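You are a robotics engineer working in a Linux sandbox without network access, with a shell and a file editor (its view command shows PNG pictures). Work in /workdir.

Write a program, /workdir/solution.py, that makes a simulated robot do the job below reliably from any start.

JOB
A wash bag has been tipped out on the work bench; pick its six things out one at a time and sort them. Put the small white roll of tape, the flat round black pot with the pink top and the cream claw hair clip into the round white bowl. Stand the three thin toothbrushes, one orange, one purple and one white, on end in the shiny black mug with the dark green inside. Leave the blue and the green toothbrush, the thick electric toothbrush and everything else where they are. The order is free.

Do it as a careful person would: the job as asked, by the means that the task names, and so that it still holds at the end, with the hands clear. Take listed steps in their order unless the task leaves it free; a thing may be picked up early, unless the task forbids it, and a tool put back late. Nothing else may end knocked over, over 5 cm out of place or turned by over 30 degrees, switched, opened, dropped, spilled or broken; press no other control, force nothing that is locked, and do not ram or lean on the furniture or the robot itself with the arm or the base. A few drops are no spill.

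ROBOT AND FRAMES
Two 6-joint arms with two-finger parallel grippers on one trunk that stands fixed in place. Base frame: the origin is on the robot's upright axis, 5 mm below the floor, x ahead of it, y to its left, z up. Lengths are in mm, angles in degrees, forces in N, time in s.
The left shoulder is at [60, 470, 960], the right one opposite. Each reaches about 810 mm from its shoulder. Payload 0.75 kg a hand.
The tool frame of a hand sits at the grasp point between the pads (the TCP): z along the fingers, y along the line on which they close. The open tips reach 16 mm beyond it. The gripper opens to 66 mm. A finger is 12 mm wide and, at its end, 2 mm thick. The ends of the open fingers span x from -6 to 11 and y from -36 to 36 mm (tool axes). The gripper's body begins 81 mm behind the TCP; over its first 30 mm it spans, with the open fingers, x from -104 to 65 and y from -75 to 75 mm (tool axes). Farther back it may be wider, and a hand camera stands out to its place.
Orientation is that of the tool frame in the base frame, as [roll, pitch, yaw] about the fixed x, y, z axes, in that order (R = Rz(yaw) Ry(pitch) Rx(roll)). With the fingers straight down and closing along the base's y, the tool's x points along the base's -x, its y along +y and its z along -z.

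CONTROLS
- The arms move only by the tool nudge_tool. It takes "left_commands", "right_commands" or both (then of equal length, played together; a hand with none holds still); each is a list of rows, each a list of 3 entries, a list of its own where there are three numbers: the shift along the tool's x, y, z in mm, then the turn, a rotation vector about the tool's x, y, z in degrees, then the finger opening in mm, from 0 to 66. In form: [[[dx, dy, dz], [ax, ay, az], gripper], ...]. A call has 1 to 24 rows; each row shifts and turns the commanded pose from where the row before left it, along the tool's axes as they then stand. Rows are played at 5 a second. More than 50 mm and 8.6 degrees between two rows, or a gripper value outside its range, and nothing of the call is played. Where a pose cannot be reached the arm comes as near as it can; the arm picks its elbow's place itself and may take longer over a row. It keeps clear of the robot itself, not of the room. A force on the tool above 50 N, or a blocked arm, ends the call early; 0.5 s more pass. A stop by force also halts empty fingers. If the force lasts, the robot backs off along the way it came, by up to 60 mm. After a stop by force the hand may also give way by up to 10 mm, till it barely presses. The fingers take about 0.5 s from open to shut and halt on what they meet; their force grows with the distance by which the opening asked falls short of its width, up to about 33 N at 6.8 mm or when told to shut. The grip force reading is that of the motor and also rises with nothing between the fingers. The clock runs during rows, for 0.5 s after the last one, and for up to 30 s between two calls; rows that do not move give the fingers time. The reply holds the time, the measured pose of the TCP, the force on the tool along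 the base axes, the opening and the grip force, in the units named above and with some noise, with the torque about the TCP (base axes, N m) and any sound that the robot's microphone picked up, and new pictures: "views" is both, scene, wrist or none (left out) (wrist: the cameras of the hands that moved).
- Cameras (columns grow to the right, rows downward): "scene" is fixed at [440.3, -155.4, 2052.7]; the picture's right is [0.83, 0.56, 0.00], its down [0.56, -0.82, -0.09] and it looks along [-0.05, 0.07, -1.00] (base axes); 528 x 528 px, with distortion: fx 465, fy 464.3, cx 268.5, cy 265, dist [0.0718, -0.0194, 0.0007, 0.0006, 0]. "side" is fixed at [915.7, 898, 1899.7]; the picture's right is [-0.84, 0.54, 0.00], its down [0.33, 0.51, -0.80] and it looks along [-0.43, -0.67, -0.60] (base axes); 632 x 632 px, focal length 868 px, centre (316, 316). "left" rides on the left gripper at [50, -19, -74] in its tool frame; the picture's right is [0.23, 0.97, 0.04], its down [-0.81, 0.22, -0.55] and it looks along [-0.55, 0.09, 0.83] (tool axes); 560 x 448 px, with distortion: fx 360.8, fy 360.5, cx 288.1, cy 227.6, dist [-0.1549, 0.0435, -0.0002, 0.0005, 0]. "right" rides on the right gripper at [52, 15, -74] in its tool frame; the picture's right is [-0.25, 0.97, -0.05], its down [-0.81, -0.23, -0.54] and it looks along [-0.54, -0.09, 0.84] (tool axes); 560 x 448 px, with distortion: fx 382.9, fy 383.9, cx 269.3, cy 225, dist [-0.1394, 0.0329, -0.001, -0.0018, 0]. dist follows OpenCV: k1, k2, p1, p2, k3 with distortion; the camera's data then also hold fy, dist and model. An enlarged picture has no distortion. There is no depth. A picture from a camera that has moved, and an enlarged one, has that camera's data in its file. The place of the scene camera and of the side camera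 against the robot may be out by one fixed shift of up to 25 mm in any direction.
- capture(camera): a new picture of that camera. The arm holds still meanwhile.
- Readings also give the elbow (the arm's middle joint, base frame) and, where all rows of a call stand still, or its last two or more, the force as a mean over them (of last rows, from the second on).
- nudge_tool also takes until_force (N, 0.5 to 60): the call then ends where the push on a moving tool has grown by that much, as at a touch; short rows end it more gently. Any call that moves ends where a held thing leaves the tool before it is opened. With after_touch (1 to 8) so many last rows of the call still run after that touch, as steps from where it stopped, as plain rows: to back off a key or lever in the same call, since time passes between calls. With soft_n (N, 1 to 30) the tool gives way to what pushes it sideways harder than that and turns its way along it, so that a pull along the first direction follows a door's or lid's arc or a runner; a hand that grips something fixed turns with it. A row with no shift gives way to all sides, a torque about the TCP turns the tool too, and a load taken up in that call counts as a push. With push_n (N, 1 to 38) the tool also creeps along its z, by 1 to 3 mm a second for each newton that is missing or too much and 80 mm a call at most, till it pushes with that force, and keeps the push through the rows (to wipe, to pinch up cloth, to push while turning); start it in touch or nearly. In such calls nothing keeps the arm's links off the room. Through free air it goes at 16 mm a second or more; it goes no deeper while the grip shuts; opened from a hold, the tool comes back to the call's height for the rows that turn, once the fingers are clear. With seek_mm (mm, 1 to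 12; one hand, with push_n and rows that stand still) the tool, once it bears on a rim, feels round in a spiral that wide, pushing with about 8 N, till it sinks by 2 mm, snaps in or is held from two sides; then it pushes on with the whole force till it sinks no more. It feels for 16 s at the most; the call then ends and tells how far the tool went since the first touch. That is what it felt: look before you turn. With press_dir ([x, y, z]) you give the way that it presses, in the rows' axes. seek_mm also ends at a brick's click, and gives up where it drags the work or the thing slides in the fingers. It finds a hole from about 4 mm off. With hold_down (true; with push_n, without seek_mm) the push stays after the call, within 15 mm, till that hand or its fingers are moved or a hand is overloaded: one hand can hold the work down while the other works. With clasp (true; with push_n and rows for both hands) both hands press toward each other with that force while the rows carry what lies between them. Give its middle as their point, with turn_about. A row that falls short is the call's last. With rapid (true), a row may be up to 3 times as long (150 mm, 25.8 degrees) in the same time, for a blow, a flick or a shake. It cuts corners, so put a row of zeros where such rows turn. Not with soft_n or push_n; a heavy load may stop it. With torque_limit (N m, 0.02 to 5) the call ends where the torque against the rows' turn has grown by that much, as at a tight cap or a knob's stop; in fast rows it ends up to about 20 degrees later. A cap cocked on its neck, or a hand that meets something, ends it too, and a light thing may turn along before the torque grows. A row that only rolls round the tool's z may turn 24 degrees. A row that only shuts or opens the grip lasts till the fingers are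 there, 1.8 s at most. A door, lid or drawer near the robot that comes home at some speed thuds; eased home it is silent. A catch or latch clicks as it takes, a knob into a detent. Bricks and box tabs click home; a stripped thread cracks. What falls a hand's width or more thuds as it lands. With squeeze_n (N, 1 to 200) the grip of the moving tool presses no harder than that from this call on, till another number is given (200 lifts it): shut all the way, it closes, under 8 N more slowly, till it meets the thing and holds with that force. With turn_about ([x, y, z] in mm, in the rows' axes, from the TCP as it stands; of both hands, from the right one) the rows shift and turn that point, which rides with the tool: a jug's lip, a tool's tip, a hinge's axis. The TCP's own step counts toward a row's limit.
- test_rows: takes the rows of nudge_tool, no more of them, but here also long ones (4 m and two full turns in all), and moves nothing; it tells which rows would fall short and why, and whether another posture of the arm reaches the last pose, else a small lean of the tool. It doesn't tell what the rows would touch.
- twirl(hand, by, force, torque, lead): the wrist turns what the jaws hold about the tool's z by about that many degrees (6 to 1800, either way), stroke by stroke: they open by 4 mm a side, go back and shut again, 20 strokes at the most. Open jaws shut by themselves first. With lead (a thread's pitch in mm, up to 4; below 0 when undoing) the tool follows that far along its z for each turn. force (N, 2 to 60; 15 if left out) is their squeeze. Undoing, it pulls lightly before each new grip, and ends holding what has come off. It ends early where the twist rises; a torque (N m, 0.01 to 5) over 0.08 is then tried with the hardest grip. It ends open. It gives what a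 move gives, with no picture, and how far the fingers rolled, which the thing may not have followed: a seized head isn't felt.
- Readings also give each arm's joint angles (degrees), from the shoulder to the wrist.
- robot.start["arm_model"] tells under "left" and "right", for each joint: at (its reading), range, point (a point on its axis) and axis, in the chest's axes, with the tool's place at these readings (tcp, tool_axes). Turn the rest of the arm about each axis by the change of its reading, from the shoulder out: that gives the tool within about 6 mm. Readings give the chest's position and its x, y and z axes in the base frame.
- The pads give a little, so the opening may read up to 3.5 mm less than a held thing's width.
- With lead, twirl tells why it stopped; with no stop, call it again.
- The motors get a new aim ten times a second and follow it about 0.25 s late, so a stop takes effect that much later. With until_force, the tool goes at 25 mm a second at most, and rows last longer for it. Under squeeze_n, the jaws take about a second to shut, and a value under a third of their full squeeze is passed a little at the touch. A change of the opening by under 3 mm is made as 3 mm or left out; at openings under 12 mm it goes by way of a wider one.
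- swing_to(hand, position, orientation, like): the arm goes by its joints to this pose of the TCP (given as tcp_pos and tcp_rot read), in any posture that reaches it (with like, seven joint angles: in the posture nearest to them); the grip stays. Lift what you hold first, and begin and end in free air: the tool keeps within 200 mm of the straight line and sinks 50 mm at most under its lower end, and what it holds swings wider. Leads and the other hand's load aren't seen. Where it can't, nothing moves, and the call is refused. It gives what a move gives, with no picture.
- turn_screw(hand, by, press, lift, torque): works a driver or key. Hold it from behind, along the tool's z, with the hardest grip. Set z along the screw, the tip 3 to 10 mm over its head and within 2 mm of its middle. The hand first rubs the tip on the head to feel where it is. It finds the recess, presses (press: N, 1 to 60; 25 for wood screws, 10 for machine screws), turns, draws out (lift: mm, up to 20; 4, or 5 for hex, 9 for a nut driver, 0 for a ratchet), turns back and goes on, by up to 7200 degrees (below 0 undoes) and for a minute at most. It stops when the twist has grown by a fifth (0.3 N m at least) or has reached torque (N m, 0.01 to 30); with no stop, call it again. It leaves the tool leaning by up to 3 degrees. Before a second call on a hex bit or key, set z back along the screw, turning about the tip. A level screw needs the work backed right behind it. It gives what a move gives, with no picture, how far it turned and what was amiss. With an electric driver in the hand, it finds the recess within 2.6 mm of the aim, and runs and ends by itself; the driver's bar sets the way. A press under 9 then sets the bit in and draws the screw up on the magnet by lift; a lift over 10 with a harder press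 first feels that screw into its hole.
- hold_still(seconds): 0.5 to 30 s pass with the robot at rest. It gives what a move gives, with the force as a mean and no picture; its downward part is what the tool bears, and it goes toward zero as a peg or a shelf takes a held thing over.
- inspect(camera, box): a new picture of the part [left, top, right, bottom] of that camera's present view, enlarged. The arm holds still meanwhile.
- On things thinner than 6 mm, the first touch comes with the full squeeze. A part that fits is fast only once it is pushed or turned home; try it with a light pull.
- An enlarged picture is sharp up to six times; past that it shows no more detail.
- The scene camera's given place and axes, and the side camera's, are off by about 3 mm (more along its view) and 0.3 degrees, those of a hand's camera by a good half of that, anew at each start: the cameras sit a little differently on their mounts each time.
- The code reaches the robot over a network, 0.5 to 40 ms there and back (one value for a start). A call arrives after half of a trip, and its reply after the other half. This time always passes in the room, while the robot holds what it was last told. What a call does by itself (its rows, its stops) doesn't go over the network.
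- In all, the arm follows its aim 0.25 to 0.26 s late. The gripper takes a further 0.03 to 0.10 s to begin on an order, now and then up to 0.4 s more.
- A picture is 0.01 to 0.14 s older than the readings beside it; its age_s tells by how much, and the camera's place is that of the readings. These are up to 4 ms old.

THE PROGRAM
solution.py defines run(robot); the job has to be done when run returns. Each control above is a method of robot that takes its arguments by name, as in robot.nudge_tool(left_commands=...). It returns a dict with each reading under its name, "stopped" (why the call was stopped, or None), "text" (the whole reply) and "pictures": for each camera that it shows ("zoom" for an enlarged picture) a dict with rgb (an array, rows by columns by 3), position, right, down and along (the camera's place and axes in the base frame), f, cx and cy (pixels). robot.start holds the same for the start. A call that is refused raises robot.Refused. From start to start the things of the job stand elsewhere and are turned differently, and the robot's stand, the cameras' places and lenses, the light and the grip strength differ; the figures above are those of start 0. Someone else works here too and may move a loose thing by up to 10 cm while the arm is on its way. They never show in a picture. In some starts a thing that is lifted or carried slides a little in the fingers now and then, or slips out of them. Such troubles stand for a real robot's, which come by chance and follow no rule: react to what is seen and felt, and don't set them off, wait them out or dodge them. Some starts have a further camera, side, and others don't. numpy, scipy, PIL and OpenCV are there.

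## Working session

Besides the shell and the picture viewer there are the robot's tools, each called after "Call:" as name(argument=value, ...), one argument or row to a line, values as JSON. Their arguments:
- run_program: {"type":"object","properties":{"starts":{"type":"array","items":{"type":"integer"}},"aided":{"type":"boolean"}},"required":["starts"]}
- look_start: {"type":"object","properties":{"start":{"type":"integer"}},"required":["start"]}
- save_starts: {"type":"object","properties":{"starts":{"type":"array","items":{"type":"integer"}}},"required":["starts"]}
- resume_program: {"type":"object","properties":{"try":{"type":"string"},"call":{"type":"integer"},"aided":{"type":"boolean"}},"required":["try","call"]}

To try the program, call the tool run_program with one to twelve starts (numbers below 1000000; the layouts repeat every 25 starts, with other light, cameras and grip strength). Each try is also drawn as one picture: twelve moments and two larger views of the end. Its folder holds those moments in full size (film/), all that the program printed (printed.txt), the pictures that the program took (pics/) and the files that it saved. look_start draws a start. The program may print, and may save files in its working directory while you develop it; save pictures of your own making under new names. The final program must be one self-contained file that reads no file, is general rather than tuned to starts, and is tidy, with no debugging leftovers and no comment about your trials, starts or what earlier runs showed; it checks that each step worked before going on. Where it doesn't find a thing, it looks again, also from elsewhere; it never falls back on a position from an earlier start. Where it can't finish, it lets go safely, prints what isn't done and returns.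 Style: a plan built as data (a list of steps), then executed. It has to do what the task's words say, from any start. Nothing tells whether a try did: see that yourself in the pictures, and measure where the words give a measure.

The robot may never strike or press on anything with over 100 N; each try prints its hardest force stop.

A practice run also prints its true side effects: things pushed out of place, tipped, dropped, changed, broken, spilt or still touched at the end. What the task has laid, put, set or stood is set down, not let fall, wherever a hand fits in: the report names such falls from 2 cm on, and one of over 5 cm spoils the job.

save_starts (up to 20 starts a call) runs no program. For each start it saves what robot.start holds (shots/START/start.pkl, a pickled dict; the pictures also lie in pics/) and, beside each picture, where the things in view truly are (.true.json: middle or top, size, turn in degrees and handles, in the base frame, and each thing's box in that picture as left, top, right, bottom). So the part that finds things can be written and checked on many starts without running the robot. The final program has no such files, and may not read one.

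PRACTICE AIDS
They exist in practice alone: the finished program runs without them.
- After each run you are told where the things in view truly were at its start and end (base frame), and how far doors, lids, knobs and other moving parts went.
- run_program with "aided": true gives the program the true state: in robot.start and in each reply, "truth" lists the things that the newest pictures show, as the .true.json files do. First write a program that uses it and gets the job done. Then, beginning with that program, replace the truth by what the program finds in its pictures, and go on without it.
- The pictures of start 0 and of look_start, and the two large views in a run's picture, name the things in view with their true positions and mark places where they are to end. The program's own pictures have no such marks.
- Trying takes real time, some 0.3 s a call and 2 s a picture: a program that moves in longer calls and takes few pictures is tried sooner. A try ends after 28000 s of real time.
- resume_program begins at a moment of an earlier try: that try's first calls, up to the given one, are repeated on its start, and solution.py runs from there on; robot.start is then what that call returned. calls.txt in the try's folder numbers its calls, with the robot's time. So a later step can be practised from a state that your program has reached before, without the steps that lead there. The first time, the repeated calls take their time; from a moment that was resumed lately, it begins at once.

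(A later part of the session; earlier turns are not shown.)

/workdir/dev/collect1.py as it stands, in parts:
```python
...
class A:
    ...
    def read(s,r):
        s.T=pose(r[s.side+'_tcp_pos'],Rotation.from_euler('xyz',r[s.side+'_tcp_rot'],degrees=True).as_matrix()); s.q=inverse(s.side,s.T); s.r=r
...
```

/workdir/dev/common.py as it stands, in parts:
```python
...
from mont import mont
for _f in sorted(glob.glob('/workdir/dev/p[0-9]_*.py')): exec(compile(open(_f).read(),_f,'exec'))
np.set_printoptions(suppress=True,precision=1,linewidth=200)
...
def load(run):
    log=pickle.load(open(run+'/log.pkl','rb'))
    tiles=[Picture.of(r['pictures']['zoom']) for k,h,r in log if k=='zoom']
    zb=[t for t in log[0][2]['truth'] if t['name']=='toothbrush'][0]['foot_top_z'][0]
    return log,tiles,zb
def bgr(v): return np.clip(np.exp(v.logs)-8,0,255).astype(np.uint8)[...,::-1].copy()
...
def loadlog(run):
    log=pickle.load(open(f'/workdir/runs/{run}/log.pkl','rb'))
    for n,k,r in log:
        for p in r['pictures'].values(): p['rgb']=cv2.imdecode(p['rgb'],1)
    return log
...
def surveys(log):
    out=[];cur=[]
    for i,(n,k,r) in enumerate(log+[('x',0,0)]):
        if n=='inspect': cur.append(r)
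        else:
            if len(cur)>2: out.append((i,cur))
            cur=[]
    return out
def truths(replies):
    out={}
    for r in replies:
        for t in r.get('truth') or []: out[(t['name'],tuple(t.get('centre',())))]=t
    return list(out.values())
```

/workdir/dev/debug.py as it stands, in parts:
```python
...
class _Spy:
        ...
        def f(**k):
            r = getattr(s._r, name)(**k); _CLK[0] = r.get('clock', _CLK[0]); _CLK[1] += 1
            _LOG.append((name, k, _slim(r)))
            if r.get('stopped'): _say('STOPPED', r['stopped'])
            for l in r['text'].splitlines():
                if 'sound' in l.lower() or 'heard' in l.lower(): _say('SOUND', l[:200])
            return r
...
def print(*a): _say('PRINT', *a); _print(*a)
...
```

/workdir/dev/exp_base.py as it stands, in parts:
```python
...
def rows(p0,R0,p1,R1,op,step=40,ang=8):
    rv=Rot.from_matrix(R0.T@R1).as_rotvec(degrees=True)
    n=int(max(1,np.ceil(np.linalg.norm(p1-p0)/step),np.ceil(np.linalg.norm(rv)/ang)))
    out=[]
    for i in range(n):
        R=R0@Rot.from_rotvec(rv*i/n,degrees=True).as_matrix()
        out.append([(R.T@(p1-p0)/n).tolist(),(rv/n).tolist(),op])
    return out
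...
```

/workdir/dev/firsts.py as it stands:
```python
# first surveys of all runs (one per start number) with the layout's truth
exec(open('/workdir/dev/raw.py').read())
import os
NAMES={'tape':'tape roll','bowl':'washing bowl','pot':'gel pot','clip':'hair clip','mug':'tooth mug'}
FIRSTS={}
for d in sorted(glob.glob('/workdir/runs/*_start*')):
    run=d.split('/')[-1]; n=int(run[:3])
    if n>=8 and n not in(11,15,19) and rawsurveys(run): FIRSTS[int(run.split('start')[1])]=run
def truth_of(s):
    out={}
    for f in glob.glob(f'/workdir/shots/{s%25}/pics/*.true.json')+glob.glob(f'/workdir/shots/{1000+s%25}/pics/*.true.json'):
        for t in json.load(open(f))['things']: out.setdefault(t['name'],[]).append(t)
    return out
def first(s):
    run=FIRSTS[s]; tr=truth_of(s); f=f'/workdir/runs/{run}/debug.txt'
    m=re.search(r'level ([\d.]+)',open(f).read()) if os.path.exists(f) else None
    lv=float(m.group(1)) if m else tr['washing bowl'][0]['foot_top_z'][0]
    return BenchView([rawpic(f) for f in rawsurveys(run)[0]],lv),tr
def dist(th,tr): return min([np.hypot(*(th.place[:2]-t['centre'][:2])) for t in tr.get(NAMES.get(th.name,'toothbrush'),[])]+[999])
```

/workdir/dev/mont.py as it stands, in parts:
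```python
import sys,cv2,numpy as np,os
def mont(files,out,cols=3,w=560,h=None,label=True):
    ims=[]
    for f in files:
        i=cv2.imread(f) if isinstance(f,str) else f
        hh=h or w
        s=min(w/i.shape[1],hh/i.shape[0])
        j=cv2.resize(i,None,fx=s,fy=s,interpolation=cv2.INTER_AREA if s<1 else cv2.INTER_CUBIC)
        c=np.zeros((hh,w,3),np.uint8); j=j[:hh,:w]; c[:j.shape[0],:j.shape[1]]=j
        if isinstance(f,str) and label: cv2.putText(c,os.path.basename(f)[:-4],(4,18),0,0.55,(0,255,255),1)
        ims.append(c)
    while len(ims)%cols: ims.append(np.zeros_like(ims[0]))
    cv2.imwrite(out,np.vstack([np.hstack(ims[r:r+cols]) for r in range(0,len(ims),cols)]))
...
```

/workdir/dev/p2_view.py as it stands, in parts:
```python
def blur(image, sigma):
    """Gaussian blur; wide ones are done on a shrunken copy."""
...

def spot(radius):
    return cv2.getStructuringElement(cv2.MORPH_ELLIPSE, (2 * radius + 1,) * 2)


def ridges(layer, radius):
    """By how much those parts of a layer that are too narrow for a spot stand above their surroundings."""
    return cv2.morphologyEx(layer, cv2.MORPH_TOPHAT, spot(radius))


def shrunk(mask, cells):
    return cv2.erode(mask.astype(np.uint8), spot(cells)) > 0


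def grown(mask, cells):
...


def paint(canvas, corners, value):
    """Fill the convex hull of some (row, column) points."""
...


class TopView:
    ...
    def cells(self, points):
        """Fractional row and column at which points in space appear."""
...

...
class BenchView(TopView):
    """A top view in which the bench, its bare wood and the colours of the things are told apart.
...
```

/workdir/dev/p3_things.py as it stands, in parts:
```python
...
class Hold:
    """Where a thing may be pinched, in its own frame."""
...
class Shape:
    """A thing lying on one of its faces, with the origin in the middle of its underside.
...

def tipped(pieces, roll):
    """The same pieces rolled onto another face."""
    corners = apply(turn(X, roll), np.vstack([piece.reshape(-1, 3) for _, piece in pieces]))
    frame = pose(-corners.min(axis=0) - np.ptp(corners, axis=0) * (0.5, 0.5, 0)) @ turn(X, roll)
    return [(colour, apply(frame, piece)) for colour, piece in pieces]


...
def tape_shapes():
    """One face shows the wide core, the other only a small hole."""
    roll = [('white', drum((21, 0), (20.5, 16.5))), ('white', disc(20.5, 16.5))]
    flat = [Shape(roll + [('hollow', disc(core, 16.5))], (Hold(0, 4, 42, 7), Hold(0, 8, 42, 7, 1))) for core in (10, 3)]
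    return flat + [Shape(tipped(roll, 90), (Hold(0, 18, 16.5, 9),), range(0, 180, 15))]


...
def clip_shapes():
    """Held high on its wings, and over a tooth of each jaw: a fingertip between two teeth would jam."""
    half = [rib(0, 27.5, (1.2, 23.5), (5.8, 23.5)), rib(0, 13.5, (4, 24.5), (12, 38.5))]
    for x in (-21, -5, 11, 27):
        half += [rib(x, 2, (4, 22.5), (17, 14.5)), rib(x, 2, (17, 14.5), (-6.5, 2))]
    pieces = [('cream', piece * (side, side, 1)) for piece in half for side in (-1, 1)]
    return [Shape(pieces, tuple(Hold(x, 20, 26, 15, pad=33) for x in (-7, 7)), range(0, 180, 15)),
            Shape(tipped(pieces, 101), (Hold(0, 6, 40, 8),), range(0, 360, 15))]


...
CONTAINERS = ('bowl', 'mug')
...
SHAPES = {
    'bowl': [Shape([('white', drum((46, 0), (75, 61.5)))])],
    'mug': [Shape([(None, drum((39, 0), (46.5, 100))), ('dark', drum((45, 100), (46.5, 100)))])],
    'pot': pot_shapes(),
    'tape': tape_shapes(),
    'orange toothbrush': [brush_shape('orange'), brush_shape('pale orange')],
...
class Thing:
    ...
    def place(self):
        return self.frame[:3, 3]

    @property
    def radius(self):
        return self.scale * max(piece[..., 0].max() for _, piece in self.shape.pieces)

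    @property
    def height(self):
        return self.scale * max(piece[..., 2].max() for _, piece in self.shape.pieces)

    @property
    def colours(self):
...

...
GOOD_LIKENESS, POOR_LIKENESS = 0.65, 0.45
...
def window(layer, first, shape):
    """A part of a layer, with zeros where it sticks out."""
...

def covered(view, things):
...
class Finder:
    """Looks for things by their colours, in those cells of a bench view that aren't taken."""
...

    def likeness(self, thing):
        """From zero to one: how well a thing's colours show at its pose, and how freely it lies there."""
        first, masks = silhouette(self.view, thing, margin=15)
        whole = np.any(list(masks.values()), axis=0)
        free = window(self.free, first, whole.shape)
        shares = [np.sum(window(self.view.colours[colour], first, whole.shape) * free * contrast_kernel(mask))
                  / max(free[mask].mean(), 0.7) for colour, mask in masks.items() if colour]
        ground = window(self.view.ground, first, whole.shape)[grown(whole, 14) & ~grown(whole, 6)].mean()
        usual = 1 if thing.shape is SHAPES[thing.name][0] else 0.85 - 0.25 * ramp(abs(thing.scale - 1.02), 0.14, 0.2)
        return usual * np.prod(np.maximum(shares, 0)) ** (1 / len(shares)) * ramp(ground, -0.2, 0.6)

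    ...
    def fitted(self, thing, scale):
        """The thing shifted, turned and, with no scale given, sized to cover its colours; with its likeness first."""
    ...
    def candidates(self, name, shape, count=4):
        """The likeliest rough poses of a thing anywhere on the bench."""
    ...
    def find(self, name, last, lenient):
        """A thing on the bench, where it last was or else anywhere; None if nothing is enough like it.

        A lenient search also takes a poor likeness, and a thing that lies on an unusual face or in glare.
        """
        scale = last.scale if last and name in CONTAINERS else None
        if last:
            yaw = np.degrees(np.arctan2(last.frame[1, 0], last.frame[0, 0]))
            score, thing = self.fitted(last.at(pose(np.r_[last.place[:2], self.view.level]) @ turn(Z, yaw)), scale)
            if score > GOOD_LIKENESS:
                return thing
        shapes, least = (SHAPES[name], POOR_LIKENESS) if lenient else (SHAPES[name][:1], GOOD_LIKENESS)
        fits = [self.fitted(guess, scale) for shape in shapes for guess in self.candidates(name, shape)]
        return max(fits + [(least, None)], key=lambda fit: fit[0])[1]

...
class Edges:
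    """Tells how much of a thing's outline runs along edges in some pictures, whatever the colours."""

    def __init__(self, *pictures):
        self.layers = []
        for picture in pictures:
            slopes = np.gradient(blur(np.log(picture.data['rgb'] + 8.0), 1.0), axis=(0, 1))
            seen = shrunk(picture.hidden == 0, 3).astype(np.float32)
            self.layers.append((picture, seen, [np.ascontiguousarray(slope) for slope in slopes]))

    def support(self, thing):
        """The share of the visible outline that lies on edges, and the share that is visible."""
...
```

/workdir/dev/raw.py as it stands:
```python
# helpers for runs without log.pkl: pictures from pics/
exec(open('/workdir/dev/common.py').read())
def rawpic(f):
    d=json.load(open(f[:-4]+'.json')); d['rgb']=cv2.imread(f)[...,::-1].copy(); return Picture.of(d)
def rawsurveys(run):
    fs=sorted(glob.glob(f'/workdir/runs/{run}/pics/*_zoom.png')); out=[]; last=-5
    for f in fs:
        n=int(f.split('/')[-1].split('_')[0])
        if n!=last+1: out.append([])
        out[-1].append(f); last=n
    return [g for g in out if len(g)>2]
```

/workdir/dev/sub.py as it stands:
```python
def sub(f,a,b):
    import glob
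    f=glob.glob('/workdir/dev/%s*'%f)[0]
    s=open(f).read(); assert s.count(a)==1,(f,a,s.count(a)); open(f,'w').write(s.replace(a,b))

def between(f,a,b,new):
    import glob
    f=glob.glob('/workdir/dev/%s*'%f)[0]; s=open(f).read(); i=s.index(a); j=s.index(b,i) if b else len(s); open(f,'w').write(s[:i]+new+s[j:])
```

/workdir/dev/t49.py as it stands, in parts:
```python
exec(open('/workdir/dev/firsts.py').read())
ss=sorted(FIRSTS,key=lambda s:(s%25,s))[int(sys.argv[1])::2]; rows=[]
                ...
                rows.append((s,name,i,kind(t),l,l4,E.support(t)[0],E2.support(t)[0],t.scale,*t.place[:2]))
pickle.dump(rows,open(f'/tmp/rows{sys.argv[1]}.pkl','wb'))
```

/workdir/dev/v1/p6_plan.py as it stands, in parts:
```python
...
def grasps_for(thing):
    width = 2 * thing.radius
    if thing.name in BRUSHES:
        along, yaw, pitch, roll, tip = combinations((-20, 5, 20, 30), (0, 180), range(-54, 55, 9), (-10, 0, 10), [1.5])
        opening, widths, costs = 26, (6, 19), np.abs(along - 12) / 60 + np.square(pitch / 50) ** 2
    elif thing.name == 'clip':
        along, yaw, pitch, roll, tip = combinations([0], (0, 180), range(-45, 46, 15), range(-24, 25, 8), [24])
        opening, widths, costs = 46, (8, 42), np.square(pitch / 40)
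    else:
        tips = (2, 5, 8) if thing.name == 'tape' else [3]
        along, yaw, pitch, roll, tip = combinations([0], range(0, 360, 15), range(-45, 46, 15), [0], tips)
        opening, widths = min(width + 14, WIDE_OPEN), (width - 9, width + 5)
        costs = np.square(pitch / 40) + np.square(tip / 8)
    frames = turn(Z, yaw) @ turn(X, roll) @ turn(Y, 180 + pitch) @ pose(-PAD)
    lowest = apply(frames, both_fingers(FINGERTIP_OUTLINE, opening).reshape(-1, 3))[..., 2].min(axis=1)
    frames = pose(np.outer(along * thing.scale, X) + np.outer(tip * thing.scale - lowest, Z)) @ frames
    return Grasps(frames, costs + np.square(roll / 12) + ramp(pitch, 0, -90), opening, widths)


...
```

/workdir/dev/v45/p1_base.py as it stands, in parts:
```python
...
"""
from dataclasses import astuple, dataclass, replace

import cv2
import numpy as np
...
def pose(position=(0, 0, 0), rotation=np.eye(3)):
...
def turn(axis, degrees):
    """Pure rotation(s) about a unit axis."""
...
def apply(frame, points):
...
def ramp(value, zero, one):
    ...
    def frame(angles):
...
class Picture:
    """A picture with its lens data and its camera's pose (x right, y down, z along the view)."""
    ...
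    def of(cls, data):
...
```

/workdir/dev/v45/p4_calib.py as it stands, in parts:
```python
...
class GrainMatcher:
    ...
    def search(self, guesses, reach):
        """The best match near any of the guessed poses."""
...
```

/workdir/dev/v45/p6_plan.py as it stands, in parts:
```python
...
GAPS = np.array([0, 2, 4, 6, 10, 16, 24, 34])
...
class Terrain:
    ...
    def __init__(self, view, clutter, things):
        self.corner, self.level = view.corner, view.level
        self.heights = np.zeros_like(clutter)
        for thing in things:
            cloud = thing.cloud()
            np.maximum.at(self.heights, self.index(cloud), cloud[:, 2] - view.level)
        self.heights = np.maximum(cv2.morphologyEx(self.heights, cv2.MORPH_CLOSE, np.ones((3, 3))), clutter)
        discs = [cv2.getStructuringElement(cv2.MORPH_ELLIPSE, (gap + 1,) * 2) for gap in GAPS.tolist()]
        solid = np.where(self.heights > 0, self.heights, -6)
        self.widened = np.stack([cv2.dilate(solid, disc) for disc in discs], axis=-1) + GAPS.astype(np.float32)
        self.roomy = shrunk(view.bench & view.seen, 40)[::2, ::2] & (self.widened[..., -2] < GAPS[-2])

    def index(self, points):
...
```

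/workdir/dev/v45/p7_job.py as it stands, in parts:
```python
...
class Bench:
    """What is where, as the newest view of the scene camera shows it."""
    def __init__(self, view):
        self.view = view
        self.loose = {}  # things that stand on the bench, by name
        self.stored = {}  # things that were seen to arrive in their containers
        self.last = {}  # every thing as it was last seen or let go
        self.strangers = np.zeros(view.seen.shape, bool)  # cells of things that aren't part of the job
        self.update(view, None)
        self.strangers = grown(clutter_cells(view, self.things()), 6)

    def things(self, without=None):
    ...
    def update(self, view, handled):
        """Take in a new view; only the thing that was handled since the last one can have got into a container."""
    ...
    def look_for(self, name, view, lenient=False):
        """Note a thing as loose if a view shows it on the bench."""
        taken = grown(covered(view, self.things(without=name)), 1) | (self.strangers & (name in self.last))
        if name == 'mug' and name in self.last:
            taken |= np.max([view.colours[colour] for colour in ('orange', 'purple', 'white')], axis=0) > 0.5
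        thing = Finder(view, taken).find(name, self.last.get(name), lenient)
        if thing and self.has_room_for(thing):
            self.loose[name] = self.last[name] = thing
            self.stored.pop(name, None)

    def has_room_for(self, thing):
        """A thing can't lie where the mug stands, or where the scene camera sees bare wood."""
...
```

```bash
cd /workdir && python3 - <<'E'
exec(open('dev/sub.py').read())
import glob
def which(s): return [f.split('/')[-1][:2] for f in sorted(glob.glob('dev/p[0-9]_*.py')) if s in open(f).read()][0]
def rep(a,b): sub(which(a),a,b)
rep("def spot(radius):","def round_kernel(radius):")
rep("too narrow for a spot stand","narrower than a disc stand")
rep("cv2.MORPH_TOPHAT, spot(radius))","cv2.MORPH_TOPHAT, round_kernel(radius))")
rep("spot(cells)) > 0","round_kernel(cells)) > 0")
rep("""        discs = [cv2.getStructuringElement(cv2.MORPH_ELLIPSE, (gap + 1,) * 2) for gap in GAPS.tolist()]
""","""        discs = [round_kernel(gap // 2) for gap in GAPS.tolist()]
""")
rep("from dataclasses import astuple, dataclass, replace\n","from dataclasses import astuple, dataclass, replace\nfrom functools import cached_property\n")
rep("""        return self.frame[:3, 3]

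    def project(self, points):""","""        return self.frame[:3, 3]

    @property
    def logs(self):
        return np.log(self.data['rgb'] + 8.0)

    @property
    def seen(self):
        return self.hidden == 0

    def project(self, points):""")
rep("""            slopes = np.gradient(blur(np.log(picture.data['rgb'] + 8.0), 1.0), axis=(0, 1))
            seen = shrunk(picture.hidden == 0, 3).astype(np.float32)
""","""            slopes = np.gradient(blur(picture.logs, 1.0), axis=(0, 1))
            seen = shrunk(picture.seen, 3).astype(np.float32)
""")
rep("runs along edges in some pictures, whatever","runs along edges in some pictures or views, whatever")
rep("""    def likeness(self, thing):
        \"\"\"From zero to one: how well a thing's colours show at its pose, and how freely it lies there.\"\"\"
""","""    @cached_property
    def edges(self):
        return Edges(self.view)

    def likeness(self, thing):
        \"\"\"From zero to one: how well a thing's colours show at its pose, and how freely it lies there.

        Any pale patch has the clip's colour, so its toothed outline has to show as well.
        \"\"\"
""")
rep("""        ground = window(self.view.ground""","""        if thing.name == 'clip':
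            shares.append(ramp(self.edges.support(thing)[0], 0.5, 0.9))
        ground = window(self.view.ground""")
rep("""        \"\"\"A thing on the bench, where it last was or else anywhere; None if nothing is enough like it.
""","""        \"\"\"A thing's likeness and the thing, where it last was or else anywhere; None if nothing is enough like it.
""")
rep("""            if score > GOOD_LIKENESS:
                return thing
""","""            if score > GOOD_LIKENESS:
                return score, thing
""")
rep("key=lambda fit: fit[0])[1]","key=lambda fit: fit[0])")
rep("""        self.strangers = np.zeros(view.seen.shape, bool)  #""","""        self.recognised = set()  # things that have been seen too clearly to be among the strangers
        self.strangers = np.zeros(view.seen.shape, bool)  #""")
rep("(self.strangers & (name in self.last))","(self.strangers & (name in self.recognised))")
rep("""        thing = Finder(view, taken).find(name, self.last.get(name), lenient)
        if thing and self.has_room_for(thing):
            self.loose[name] = self.last[name] = thing
            self.stored.pop(name, None)
""","""        if name == 'tape':
            taken &= view.colours['hollow'] < 0.5
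        likeness, thing = Finder(view, taken).find(name, self.last.get(name), lenient)
        if thing and self.has_room_for(thing):
            self.loose[name] = self.last[name] = thing
            self.stored.pop(name, None)
            if likeness > GOOD_LIKENESS:
                self.recognised.add(name)
""")
E
cat >> dev/sub.py <<'E'
import glob
def rep(a,b): sub([f.split('/')[-1][:2] for f in sorted(glob.glob('/workdir/dev/p[0-9]_*.py')) if a in open(f).read()][0],a,b)
E
cat dev/t20.py; grep -l "clip~" runs/*/debug.txt | while read f; do echo $f $(grep -o "^\[[0-9]* .*clip~[^ ]*" $f | sed 's/ [0-9]*s\] .*clip~/:/' | tr '\n' ' ' | cut -c1-200); done
```

```text
# replay Bench over the surveys of logged runs; container errors against truth (relative to first survey)
exec(open('/workdir/dev/common.py').read())
TN={'bowl':'washing bowl','mug':'tooth mug'}
for pat in sys.argv[1:]:
  for d in sorted(glob.glob(f'/workdir/runs/{pat}*/log.pkl')):
    run=d.split('/')[-2]; log=loadlog(run); txt=open(d[:-7]+'debug.txt').read()
    level=float(re.search(r'level ([\d.]+)',txt).group(1)); moves=[(int(a),b) for a,b in re.findall(r'\[(\d+) \d+s\] MOVE (.*?) (?:left|right)',txt)]
    b=None; off={}; out=[]
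    for i,rs in surveys(log):
        tiles=[Picture.of(r['pictures']['zoom']) for r in rs]
        if b is None: b=Bench(BenchView(tiles,level))
        else: b.update(BenchView(tiles,level,b.view.bench),([None]+[m for c,m in moves if c<i-len(rs)])[-1])
        s=''
        for n in TN:
            T=[t for t in truths(rs) if t['name']==TN[n]]
            if n not in b.loose: s+='NO'+n
            elif T:
                e=(b.loose[n].place-T[0]['centre'])[:2]; s+='%.0f/'%np.linalg.norm(e-off.setdefault(n,e))
        out.append(s+''.join(n[0].upper() if n=='purple toothbrush' else n[0] for n in b.stored)+''.join('?'+n[:2] for n in SHAPES if n not in b.loose and n not in b.stored))
    print(run[-7:],' '.join(out),flush=True)
runs/016_start12/debug.txt [105:[373,138,0]/110
runs/016_start16/debug.txt [123:[365,-237,0]/32 [146:[409,24,0]/-91
runs/016_start223/debug.txt [241:[541,68,0]/-44 [253:[541,68,0]/-44
runs/017_start101/debug.txt [128:[404,48,0]/68
runs/028_start509/debug.txt [26:[460,-69,0]/-2 [32:[460,-69,0]/-2 [58:[460,-69,0]/-2 [64:[460,-69,0]/-2 [73:[461,-69,0]/-166
```

```bash
cd /workdir && python3 - <<'E'
exec(open('dev/sub.py').read())
rep("""            if likeness > GOOD_LIKENESS:
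                self.recognised.add(name)
""","""            if likeness > GOOD_LIKENESS and name not in self.recognised:
                self.recognised.add(name)
                self.strangers &= ~grown(covered(self.view, [thing]), 16)
""")
E
cat > dev/t51.py <<'E'
# replay Bench over logged surveys; print where tape/clip differ from the truth or from what was logged
exec(open('/workdir/dev/common.py').read())
TN={'tape':'tape roll','clip':'hair clip'}
def mk(d): return Thing(d[0],SHAPES[d[0]][min(d[1],len(SHAPES[d[0]])-1)],d[2],d[3])
ds=[d for pat in sys.argv[2:] for d in sorted(glob.glob(f'/workdir/runs/{pat}*/log.pkl'))]
for d in ds[int(sys.argv[1])::2]:
    run=d.split('/')[-2]; log=loadlog(run); txt=open(d[:-7]+'debug.txt').read()
    level=float(re.search(r'level ([\d.]+)',txt).group(1)); moves=[(int(a),b) for a,b in re.findall(r'\[(\d+) \d+s\] MOVE (.*?) (?:left|right)',txt)]
    b=None; out=[]
    for i,rs in surveys(log):
        tiles=[Picture.of(r['pictures']['zoom']) for r in rs]
        if b is None: b=Bench(BenchView(tiles,level))
        else: b.update(BenchView(tiles,level,b.view.bench),([None]+[m for c,m in moves if c<i-len(rs)])[-1])
        tr=truths(rs); bowl=[t for t in tr if t['name']=='washing bowl']
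        for n in TN:
            T=[t for t in tr if t['name']==TN[n]]; inb=T and bowl and np.hypot(*np.subtract(T[0]['centre'],bowl[0]['centre'])[:2])<65
            if n in b.loose:
                t=b.loose[n]; k=[s is t.shape for s in SHAPES[n]].index(True); tk=grown(covered(b.view,b.things(without=n)),1)&((b.view.colours['hollow']<.5)|(n!='tape'))
                F=Finder(b.view,tk); l=F.likeness(t); e=np.hypot(*(t.place-T[0]['centre'])[:2]) if T else 999
                if l<.7 or e>42 or k: out.append('%d:%s%d l%.2f e%.2f d%.0f'%(i,n,k,l,F.edges.support(t)[0],e))
            elif n not in b.stored: out.append('%d:%s missing%s'%(i,n,'' if T else '(gone)'))
            elif T and not inb: out.append('%d:%s falsely stored'%(i,n))
        if all(n in b.stored for n in TN) and len(b.stored)>3: break
    print(run,'; '.join(out),flush=True)
E
(for k in 0 1; do OMP_NUM_THREADS=1 python3 dev/t51.py $k 028 016 017 023 024 > /tmp/o$k 2>&1 & done; wait); sort /tmp/o0 /tmp/o1 | cut -c1-400
```

```text
016_start101 
016_start104 
016_start12 106:clip1 l0.60 e0.78 d12
016_start16 124:clip1 l0.61 e0.81 d5; 147:clip1 l0.63 e0.82 d5
016_start207 
016_start214 132:clip1 l0.60 e0.83 d8; 143:clip1 l0.59 e0.82 d8; 169:clip missing; 191:clip missing; 209:clip missing; 232:clip missing; 250:clip missing; 280:clip missing; 299:clip missing; 319:clip missing; 353:clip missing; 371:clip missing; 403:clip missing; 438:clip missing; 459:clip missing; 486:clip missing; 518:clip missing; 540:clip missing; 568:clip missing; 590:clip missing
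016_start218 175:clip missing; 201:clip missing; 232:clip missing; 257:clip1 l0.47 e0.76 d12; 294:clip missing; 320:clip missing; 346:clip missing; 372:clip missing; 398:clip missing; 424:clip missing; 450:clip missing; 476:clip missing; 502:clip missing; 528:clip missing; 554:clip missing; 580:clip missing
016_start223 12:tape2 l0.75 e0.98 d9; 54:tape1 l0.81 e0.97 d999; 54:clip0 l0.90 e0.92 d999; 68:tape1 l0.81 e0.97 d999; 68:clip0 l0.90 e0.92 d999; 88:tape1 l0.81 e0.98 d9; 102:tape1 l0.81 e0.98 d9; 122:tape1 l0.81 e0.98 d9; 136:tape1 l0.81 e0.98 d9; 159:tape1 l0.81 e0.98 d9; 186:tape1 l0.81 e0.98 d9; 217:tape1 l0.81 e0.98 d9; 242:tape1 l0.81 e0.97 d999; 242:clip1 l0.77 e0.93 d999; 254:tape1 l0.81 e
017_start101 47:tape1 l0.83 e0.95 d10; 129:clip1 l0.78 e0.91 d12
017_start16 50:tape2 l0.55 e0.90 d3; 70:tape2 l0.65 e0.94 d3
017_start214 48:tape1 l0.70 e0.79 d15; 59:tape1 l0.82 e0.97 d14
017_start218 195:clip missing; 221:clip missing; 248:clip missing; 275:clip missing; 310:clip missing; 336:clip missing; 368:clip missing; 401:clip missing; 427:clip missing; 453:clip missing
017_start219 
017_start223 12:tape2 l0.76 e0.98 d9; 50:tape1 l0.82 e0.98 d8; 80:tape1 l0.83 e0.98 d999; 80:clip0 l0.90 e0.92 d999
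023_start1012 
023_start1019 
023_start1020 
023_start1026 
023_start1037 12:tape0 l0.64 e0.84 d6
023_start31 
023_start34 9:tape1 l0.80 e0.97 d13
023_start402 
024_start1000 
024_start1002 
024_start1005 
024_start1023 
024_start1026 
024_start34 9:tape1 l0.80 e0.97 d13; 53:tape1 l0.77 e0.97 d13; 79:tape1 l0.77 e0.97 d13; 102:tape1 l0.82 e0.97 d12
028_start509 9:tape1 l0.76 e0.95 d7; 33:tape1 l0.76 e0.95 d7; 65:tape1 l0.77 e0.94 d7; 74:tape1 l0.76 e0.94 d7; 103:tape1 l0.83 e0.97 d999; 103:clip0 l0.75 e0.86 d999; 112:tape1 l0.83 e0.98 d999; 112:clip0 l0.76 e0.86 d999; 136:tape1 l0.83 e0.98 d999; 136:clip0 l0.74 e0.86 d999; 162:tape1 l0.83 e0.98 d999; 162:clip0 l0.75 e0.86 d999; 188:tape1 l0.83 e0.98 d999; 188:clip0 l0.75 e0.86 d999; 215:tape
```

```bash
cd /workdir && cat > /tmp/q.py <<'E'
exec(open('/workdir/dev/common.py').read())
ims=[]
for run,cs in (('016_start214',(132,169)),('016_start218',(175,257)),('017_start218',(195,)),('016_start12',(106,)),('016_start16',(124,147))):
    log=loadlog(run)
    for i,rs in surveys(log):
        if i in cs:
            T=[t for t in truths(rs) if t['name']=='hair clip'][0]; print(run,i,T['centre'],T['size'])
            v=BenchView([Picture.of(r['pictures']['zoom']) for r in rs],T['centre'][2]); r,c=v.cells(np.array(T['centre'],float)).astype(int)
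            ims.append(cv2.resize(window(bgr(v),(r-70,c-70),(140,140)),None,fx=2,fy=2))
cv2.imwrite('/tmp/a.png',np.vstack([np.hstack(ims[:4]),np.hstack(ims[4:])]))
E
OMP_NUM_THREADS=1 python3 /tmp/q.py
```

```text
016_start214 132 [436.0, -131.0, 918.0] [65.0, 32.0, 46.0]
016_start214 169 [247.0, -569.0, 1123.0] [65.0, 32.0, 46.0]
016_start218 175 [356.0, -119.0, 917.0] [56.0, 27.0, 39.0]
016_start218 257 [356.0, -119.0, 917.0] [56.0, 27.0, 39.0]
017_start218 195 [-415.0, -106.0, 5.0] [56.0, 27.0, 39.0]
016_start12 106 [385.0, 140.0, 916.0] [65.0, 32.0, 46.0]
016_start16 124 [369.0, -240.0, 922.0] [60.0, 29.0, 42.0]
016_start16 147 [411.0, 20.0, 922.0] [60.0, 29.0, 42.0]
```

View /tmp/a.png

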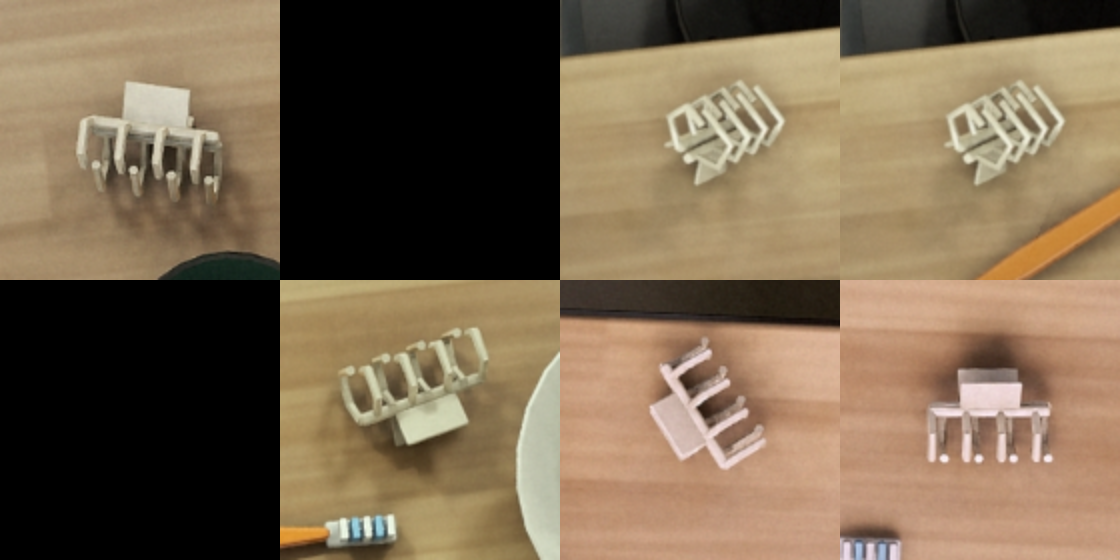

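```bash
cd /workdir && cat > dev/t52.py <<'E'
exec(open('/workdir/dev/common.py').read())
ims=[]; P=SHAPES['clip'][0].pieces
for run,cs in (('016_start214',(132,)),('016_start218',(175,257)),('016_start12',(106,)),('016_start16',(124,147)),('016_start223',(242,)),('017_start101',(129,))):
    log=loadlog(run); level=float(re.search(r'level ([\d.]+)',open(f'/workdir/runs/{run}/debug.txt').read()).group(1))
    for i,rs in surveys(log):
        if i in cs:
            T=([t['centre'] for t in truths(rs) if t['name']=='hair clip']+[[541,68,0]])[0]
            v=BenchView([Picture.of(r['pictures']['zoom']) for r in rs],level); F=Finder(v,np.hypot(*(v.points[...,:2]-T[:2]).T).T>70); out=[]
            for roll in (80,90,96,101,106,112,120):
                sh=Shape(tipped(P,roll),(),range(0,360,15)); l,t=max([F.fitted(g,None) for g in F.candidates('clip',sh)]+[(0,None)],key=lambda f:f[0])
                out.append('%d:%.2f/%.2f'%(roll,l,F.edges.support(t)[0] if t else 0))
                if roll==101:
                    r,c=v.cells(t.place).astype(int); W=lambda a,i=1:cv2.resize(window(a,(r-50,c-50),(100,100)),None,fx=3,fy=3,interpolation=i)
                    a=W(bgr(v)); cv2.drawContours(a,cv2.findContours(W(covered(v,[t]).astype(np.uint8),0),1,1)[0],-1,(0,160,0),1)
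                    ims.append(cv2.resize(np.vstack([a,cv2.cvtColor(W((v.colours['cream']*255).astype(np.uint8)),8)]),None,fx=.75,fy=.75,interpolation=3))
            print(run,i,*out)
cv2.imwrite('/tmp/a.png',np.vstack([np.hstack(ims[:4]),np.hstack(ims[4:])]))
E
OMP_NUM_THREADS=1 python3 dev/t52.py
```

```text
016_start214 132 80:0.58/0.80 90:0.59/0.81 96:0.59/0.81 101:0.60/0.83 106:0.56/0.80 112:0.57/0.80 120:0.56/0.79
016_start218 175 80:0.41/0.74 90:0.28/0.71 96:0.47/0.78 101:0.38/0.78 106:0.31/0.77 112:0.33/0.79 120:0.31/0.74
016_start218 257 80:0.45/0.75 90:0.46/0.76 96:0.47/0.77 101:0.47/0.76 106:0.35/0.78 112:0.34/0.79 120:0.31/0.73
016_start12 106 80:0.53/0.72 90:0.54/0.73 96:0.59/0.77 101:0.60/0.78 106:0.55/0.74 112:0.53/0.73 120:0.47/0.68
016_start16 124 80:0.71/0.89 90:0.67/0.85 96:0.63/0.83 101:0.61/0.81 106:0.60/0.80 112:0.61/0.82 120:0.61/0.82
016_start16 147 80:0.65/0.85 90:0.65/0.84 96:0.63/0.82 101:0.63/0.82 106:0.64/0.83 112:0.60/0.80 120:0.63/0.84
016_start223 242 80:0.73/0.88 90:0.75/0.90 96:0.76/0.91 101:0.77/0.93 106:0.77/0.92 112:0.77/0.91 120:0.76/0.89
017_start101 129 80:0.77/0.91 90:0.78/0.93 96:0.78/0.93 101:0.78/0.92 106:0.78/0.91 112:0.75/0.88 120:0.71/0.85
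```

View /tmp/a.png

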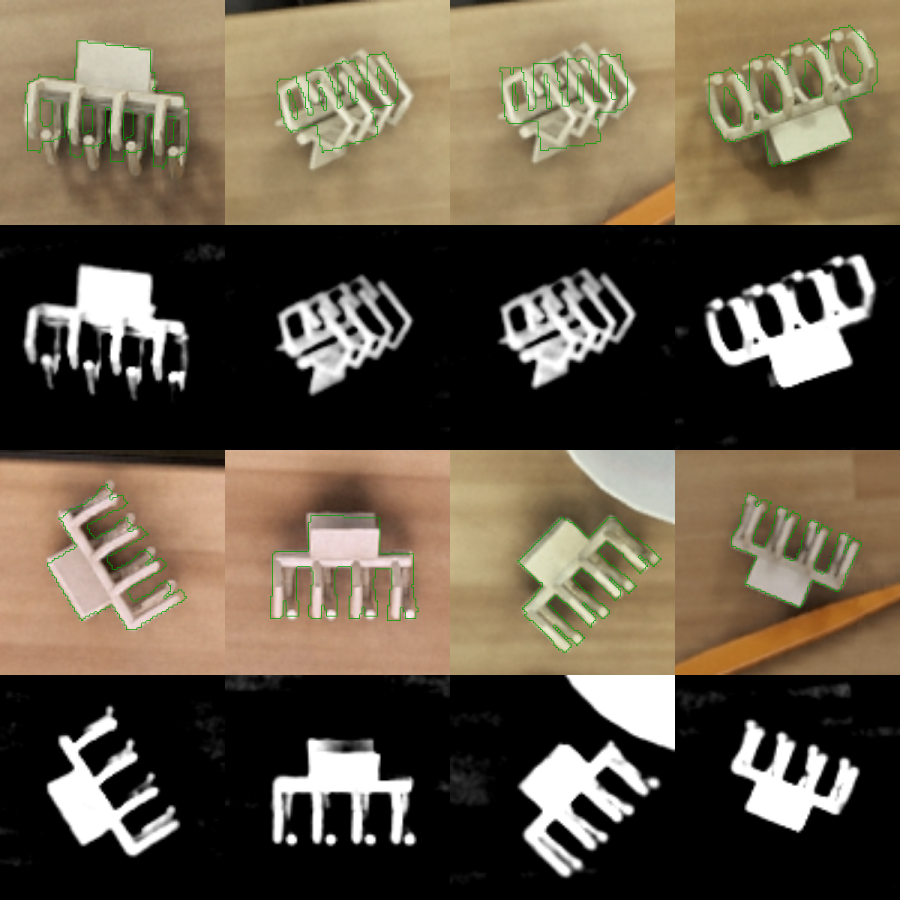

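```bash
cd /workdir && cat > dev/t53.py <<'E'
exec(open('/workdir/dev/common.py').read())
from scipy.spatial import ConvexHull
P=SHAPES['clip'][0].pieces; pts=np.vstack([p.reshape(-1,3) for _,p in P])
vol=np.array([ConvexHull(p.reshape(-1,3)).volume for _,p in P]); com=vol@np.array([p.reshape(-1,3).mean(0) for _,p in P])/vol.sum(); print(com)
rng=np.random.default_rng(0); res={}
H=pts[ConvexHull(pts).vertices]-com
for k in range(600):
    n=rng.normal(size=3); n/=np.linalg.norm(n); h=lambda n:(H@n.T).max(0)
    for s in [.03]*150+[.005]*60:
        c=n+rng.normal(size=(30,3))*s; c/=np.linalg.norm(c,axis=1)[:,None]; j=h(c).argmin()
        if h(c[j])<h(n): n=c[j]
    if n[0]+.3*n[1]<0: n=n*(-1,-1,1)
    res.setdefault(tuple(np.round(n*4)+0.),[]).append((*n,h(n)))
for k,v in sorted(res.items(),key=lambda x:-len(x[1])): print(len(v),np.round(np.median(v,0),2).tolist())
run='016_start218'; log=loadlog(run); level=float(re.search(r'level ([\d.]+)',open(f'/workdir/runs/{run}/debug.txt').read()).group(1))
rs=dict(surveys(log))[175]; v=BenchView([Picture.of(r['pictures']['zoom']) for r in rs],level); F=Finder(v,np.hypot(*(v.points[...,:2]-(356,-119)).T).T>70)
print([t for t in truths(rs) if 'clip' in t['name']],level)
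for k,vv in sorted(res.items(),key=lambda x:-len(x[1])):
    n=np.median(vv,0)[:3]; R=pose(rotation=Rotation.align_vectors([-Z],[n])[0].as_matrix()); c=apply(R,pts); f=pose(-c.min(0)-np.ptp(c,axis=0)*(.5,.5,0))@R
    sh=Shape([(a,apply(f,p)) for a,p in P],(),range(0,360,15)); l,t=max([F.fitted(g,None) for g in F.candidates('clip',sh)]+[(0,None)],key=lambda f:f[0]); print(n.round(2).tolist(),'%.2f'%l)
E
OMP_NUM_THREADS=1 python3 dev/t53.py
```

```text
[ 0.  -0.  20.4]
224 [-0.0, 0.98, 0.2, 16.86]
139 [0.0, 0.71, -0.7, 18.13]
88 [0.7, 0.0, 0.71, 23.09]
69 [0.0, 0.0, 1.0, 19.11]
38 [0.0, 0.0, -1.0, 20.15]
34 [0.99, -0.13, 0.08, 28.33]
8 [0.69, -0.58, 0.43, 24.64]
[{'name': 'hair clip', 'centre': [356.0, -119.0, 917.0], 'size': [56.0, 27.0, 39.0], 'yaw': 128.0, 'tilt': 136, 'foot_top_z': [883.0, 950.0]}] 895.5
[-0.0, 0.98, 0.2] 0.40
[0.0, 0.71, -0.7] 0.35
[0.7, 0.0, 0.71] 0.56
[0.0, 0.0, 1.0] 0.48
[0.0, 0.0, -1.0] 0.34
[0.99, -0.13, 0.08] 0.44
[0.69, -0.58, 0.43] 0.44
```

```bash
cd /workdir && python3 - <<'E'
exec(open('dev/sub.py').read())
rep('''def tipped(pieces, roll):
    """The same pieces rolled onto another face."""
    corners = apply(turn(X, roll), np.vstack([piece.reshape(-1, 3) for _, piece in pieces]))
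    frame = pose(-corners.min(axis=0) - np.ptp(corners, axis=0) * (0.5, 0.5, 0)) @ turn(X, roll)
''','''def tipped(pieces, axis, degrees):
    """The same pieces rolled onto another face."""
    corners = apply(turn(axis, degrees), np.vstack([piece.reshape(-1, 3) for _, piece in pieces]))
    frame = pose(-corners.min(axis=0) - np.ptp(corners, axis=0) * (0.5, 0.5, 0)) @ turn(axis, degrees)
''')
rep("tipped(roll, 90)","tipped(roll, X, 90)")
rep('''            Shape(tipped(pieces, 101), (Hold(0, 6, 40, 8),), range(0, 360, 15))]
''','''            Shape(tipped(pieces, X, 101), (Hold(0, 6, 40, 8),), range(0, 360, 15)),
            Shape(tipped(pieces, X, 45), (Hold(-5, 12, 42, 8),), range(0, 360, 15)),
            Shape(tipped(pieces, X, 180), tuple(Hold(x, 16, 38, 9) for x in (-8, 8)), range(0, 180, 15)),
            Shape(tipped(pieces, Y, 135), (Hold(-4, 18, 38, 9),), range(0, 360, 15))]
''')
E
cat > /tmp/q.py <<'E'
exec(open('/workdir/dev/common.py').read())
ims=[]
for sh in SHAPES['clip']:
    col=[]
    for ax in ((0,2),(1,2)):
        im=np.full((280,320,3),255,np.uint8)
        for i,(c,p) in enumerate(sh.pieces):
            q=p.reshape(-1,3); paint(im,np.c_[260-4*q[:,ax[1]],160+4*q[:,ax[0]]],(200,120,0) if i%2 else (0,120,200))
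        for h in sh.holds:
            if ax[0]==0: cv2.rectangle(im,(int(160+4*(h.x-5)),0),(int(160+4*(h.x+5)),int(260-4*max(h.tip,h.pad-4))),(0,0,0))
            else:
                for s in(-1,1): cv2.line(im,(int(160+2*s*h.width),0),(int(160+2*s*h.width),int(260-4*max(h.tip,h.pad-4))),(0,0,0))
        col.append(im)
    ims.append(np.vstack(col))
cv2.imwrite('/tmp/a.png',cv2.resize(np.hstack(ims),None,fx=.7,fy=.7,interpolation=3))
E
python3 /tmp/q.py; cat dev/inject.py
```

```text
# ---- practice only: drop things on purpose to exercise the recovery
_follow = Arm.follow; _DROPPED = {}
def _inj(s, w, pace=1.0):
    c = _JOB[0].carrying
    if c and pace == 0.8 and c.thing.name not in _DROPPED:
        rng = np.random.default_rng(int(abs(c.thing.place).sum() * 1000))
        _DROPPED[c.thing.name] = 1
        if rng.random() < 0.6:
            f = rng.uniform(-0.3, 0.4)
            if f > 0: _follow(s, [w[0], w[0] + f * (w[1] - w[0])], pace)
            s.play([[[0, 0, 0], [0, 0, 0], min(66, s.opening + 20)]] * 2); s.play(s.still_rows(2))
            _follow(s, [s.joints]); raise Trouble('INJ ' + c.thing.name[:4])
    return _follow(s, w, pace)
Arm.follow = _inj
```

View /tmp/a.png

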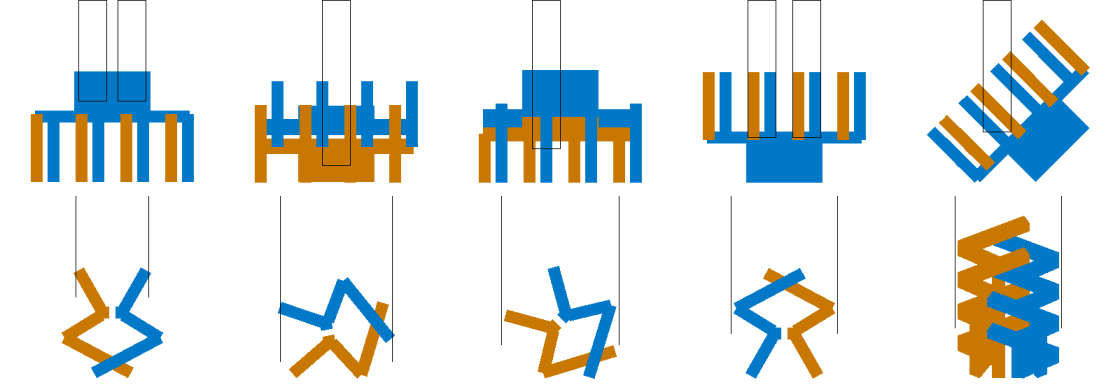

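```bash
cd /workdir && cat > dev/t54.py <<'E'
exec(open('/workdir/dev/firsts.py').read())
ss=sorted(FIRSTS,key=lambda s:(s%25,s))[int(sys.argv[1])::2]; rows=[]
for s in ss:
    v,tr=first(s); B=Bench(v)
    if s in(312,512): tr=truth_of(14)
    for n in SHAPES:
        t=B.loose.get(n)
        if t is None: print(s,n,'MISSING'); continue
        tk=grown(covered(v,B.things(without=n)),1)&((v.colours['hollow']<.5)|(n!='tape')); l=Finder(v,tk).likeness(t)
        k=[x is t.shape for x in SHAPES[n]].index(True)
        # best rival elsewhere
        r,rt=Finder(v,tk|grown(covered(v,[t]),6)).find(n,None,True) if n not in CONTAINERS and s%3==0 else (0,None)
        rows.append((s,n,l,r if rt else 0))
        if dist(t,tr)>48 or l<.68 or k or (rt and r>.55): print(s,n,k,'l%.2f d%.0f'%(l,dist(t,tr)),'rival %.2f %s'%(r,rt.place[:2].round()) if rt else '',flush=True)
pickle.dump(rows,open(f'/tmp/rows{sys.argv[1]}.pkl','wb'))
E
(for k in 0 1; do OMP_NUM_THREADS=1 python3 dev/t54.py $k > /tmp/o$k 2>&1 & done; wait); sort -n /tmp/o0 /tmp/o1; python3 - <<'E'
import pickle,numpy as np
R=pickle.load(open('/tmp/rows0.pkl','rb'))+pickle.load(open('/tmp/rows1.pkl','rb'))
for n in sorted({r[1] for r in R}): print(n,np.percentile([r[2] for r in R if r[1]==n],[0,5,50]).round(2),'rival max %.2f'%max(r[3] for r in R if r[1]==n))
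E
```

```text
15 tape 0 l0.66 d8 
31 orange toothbrush 1 l0.62 d14 
34 tape 1 l0.80 d8 
124 pot 0 l0.64 d5 
223 tape 2 l0.76 d2 
309 tape 1 l0.72 d10 
402 orange toothbrush 1 l0.68 d12 
407 orange toothbrush 0 l0.52 d5 
408 tape 0 l0.78 d3 rival 0.56 [ 703. -102.]
410 tape 0 l0.67 d4 
509 tape 1 l0.76 d16 
513 orange toothbrush 1 l0.63 d6 
513 tape 0 l0.72 d8 rival 0.60 [ 724. -406.]
513 white toothbrush 0 l0.53 d6 
1002 tape 0 l0.86 d18 rival 0.57 [ 749. -313.]
1005 mug MISSING
1008 tape 0 l0.83 d8 rival 0.56 [ 686. -105.]
1023 clip 0 l0.92 d13 rival 0.58 [ 744. -304.]
1023 tape 0 l0.83 d10 rival 0.57 [ 741. -304.]
1026 orange toothbrush 0 l0.65 d15 
1037 tape 0 l0.64 d10 
bowl [0.93 0.96 0.99] rival max 0.00
clip [0.76 0.82 0.91] rival max 0.58
mug [0.78 0.88 0.94] rival max 0.00
orange toothbrush [0.52 0.67 0.82] rival max 0.00
pot [0.64 0.71 0.8 ] rival max 0.00
purple toothbrush [0.74 0.78 0.88] rival max 0.00
tape [0.64 0.72 0.8 ] rival max 0.60
white toothbrush [0.53 0.78 0.85] rival max 0.45
```

```bash
cd /workdir && grep -m3 "view \|PRINT" runs/024_start1005/debug.txt | cut -c1-250; cat > /tmp/q.py <<'E'
exec(open('/workdir/dev/firsts.py').read())
ims=[]
for s in (1005,513,407):
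    v,tr=first(s); B=Bench(v); im=bgr(v); print(s,FIRSTS[s],[f[-12:] for f in rawsurveys(FIRSTS[s])[0]],tr['tooth mug'][0]['centre'])
    for x in B.things(): cv2.drawContours(im,cv2.findContours(covered(v,[x]).astype(np.uint8),0,1)[0],-1,(0,255,0),1)
    ims.append(im[110:430,100:1000])
cv2.imwrite('/tmp/a.png',np.vstack(ims))
E
OMP_NUM_THREADS=1 python3 /tmp/q.py; ls runs/024_start1005/pics | head -24 | tr '\n' ' '
```

```text
[27 38s] view 4.2s bowl[403,305,0]/13 mug[524,-217,0]/6 pot[387,159,0]/6 tape[498,117,9]/0 oran[482,90,0]/90 purp[518,95,0]/87 whit[578,105,0]/-100 clip[421,-15,0]/121
[61 80s] view 0.5s bowl[402,304,0]/17 mug[524,-217,0]/7 pot[387,159,0]/6 oran[486,89,0]/88 purp[508,96,0]/88 whit[578,105,0]/-100 clip[421,-15,0]/121 tape*[386,289,4]/0
[96 124s] view 0.5s bowl[402,304,0]/17 mug[524,-217,0]/7 oran[486,89,0]/88 purp[507,96,0]/89 whit[578,105,0]/-100 clip[421,-15,0]/121 tape*[386,289,4]/0 pot*[385,304,22]/0
1005 024_start1005 ['003_zoom.png', '004_zoom.png', '005_zoom.png', '006_zoom.png', '007_zoom.png', '008_zoom.png'] [519.0, -221.0, 958.0]
513 027_start513 ['003_zoom.png', '004_zoom.png', '005_zoom.png', '006_zoom.png', '007_zoom.png', '008_zoom.png', '009_zoom.png', '010_zoom.png'] [430.0, -439.0, 857.0]
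407 020_start407 ['003_zoom.png', '004_zoom.png', '005_zoom.png', '006_zoom.png', '007_zoom.png', '008_zoom.png', '009_zoom.png', '010_zoom.png'] [530.0, -423.0, 938.0]
000_left.json 000_left.png 000_right.json 000_right.png 000_scene.json 000_scene.png 000_side.json 000_side.png 003_zoom.json 003_zoom.png 004_zoom.json 004_zoom.png 005_zoom.json 005_zoom.png 006_zoom.json 006_zoom.png 007_zoom.json 007_zoom.png 008_zoom.json 008_zoom.png 010_zoom.json 010_zoom.png 011_zoom.json 011_zoom.png 
```

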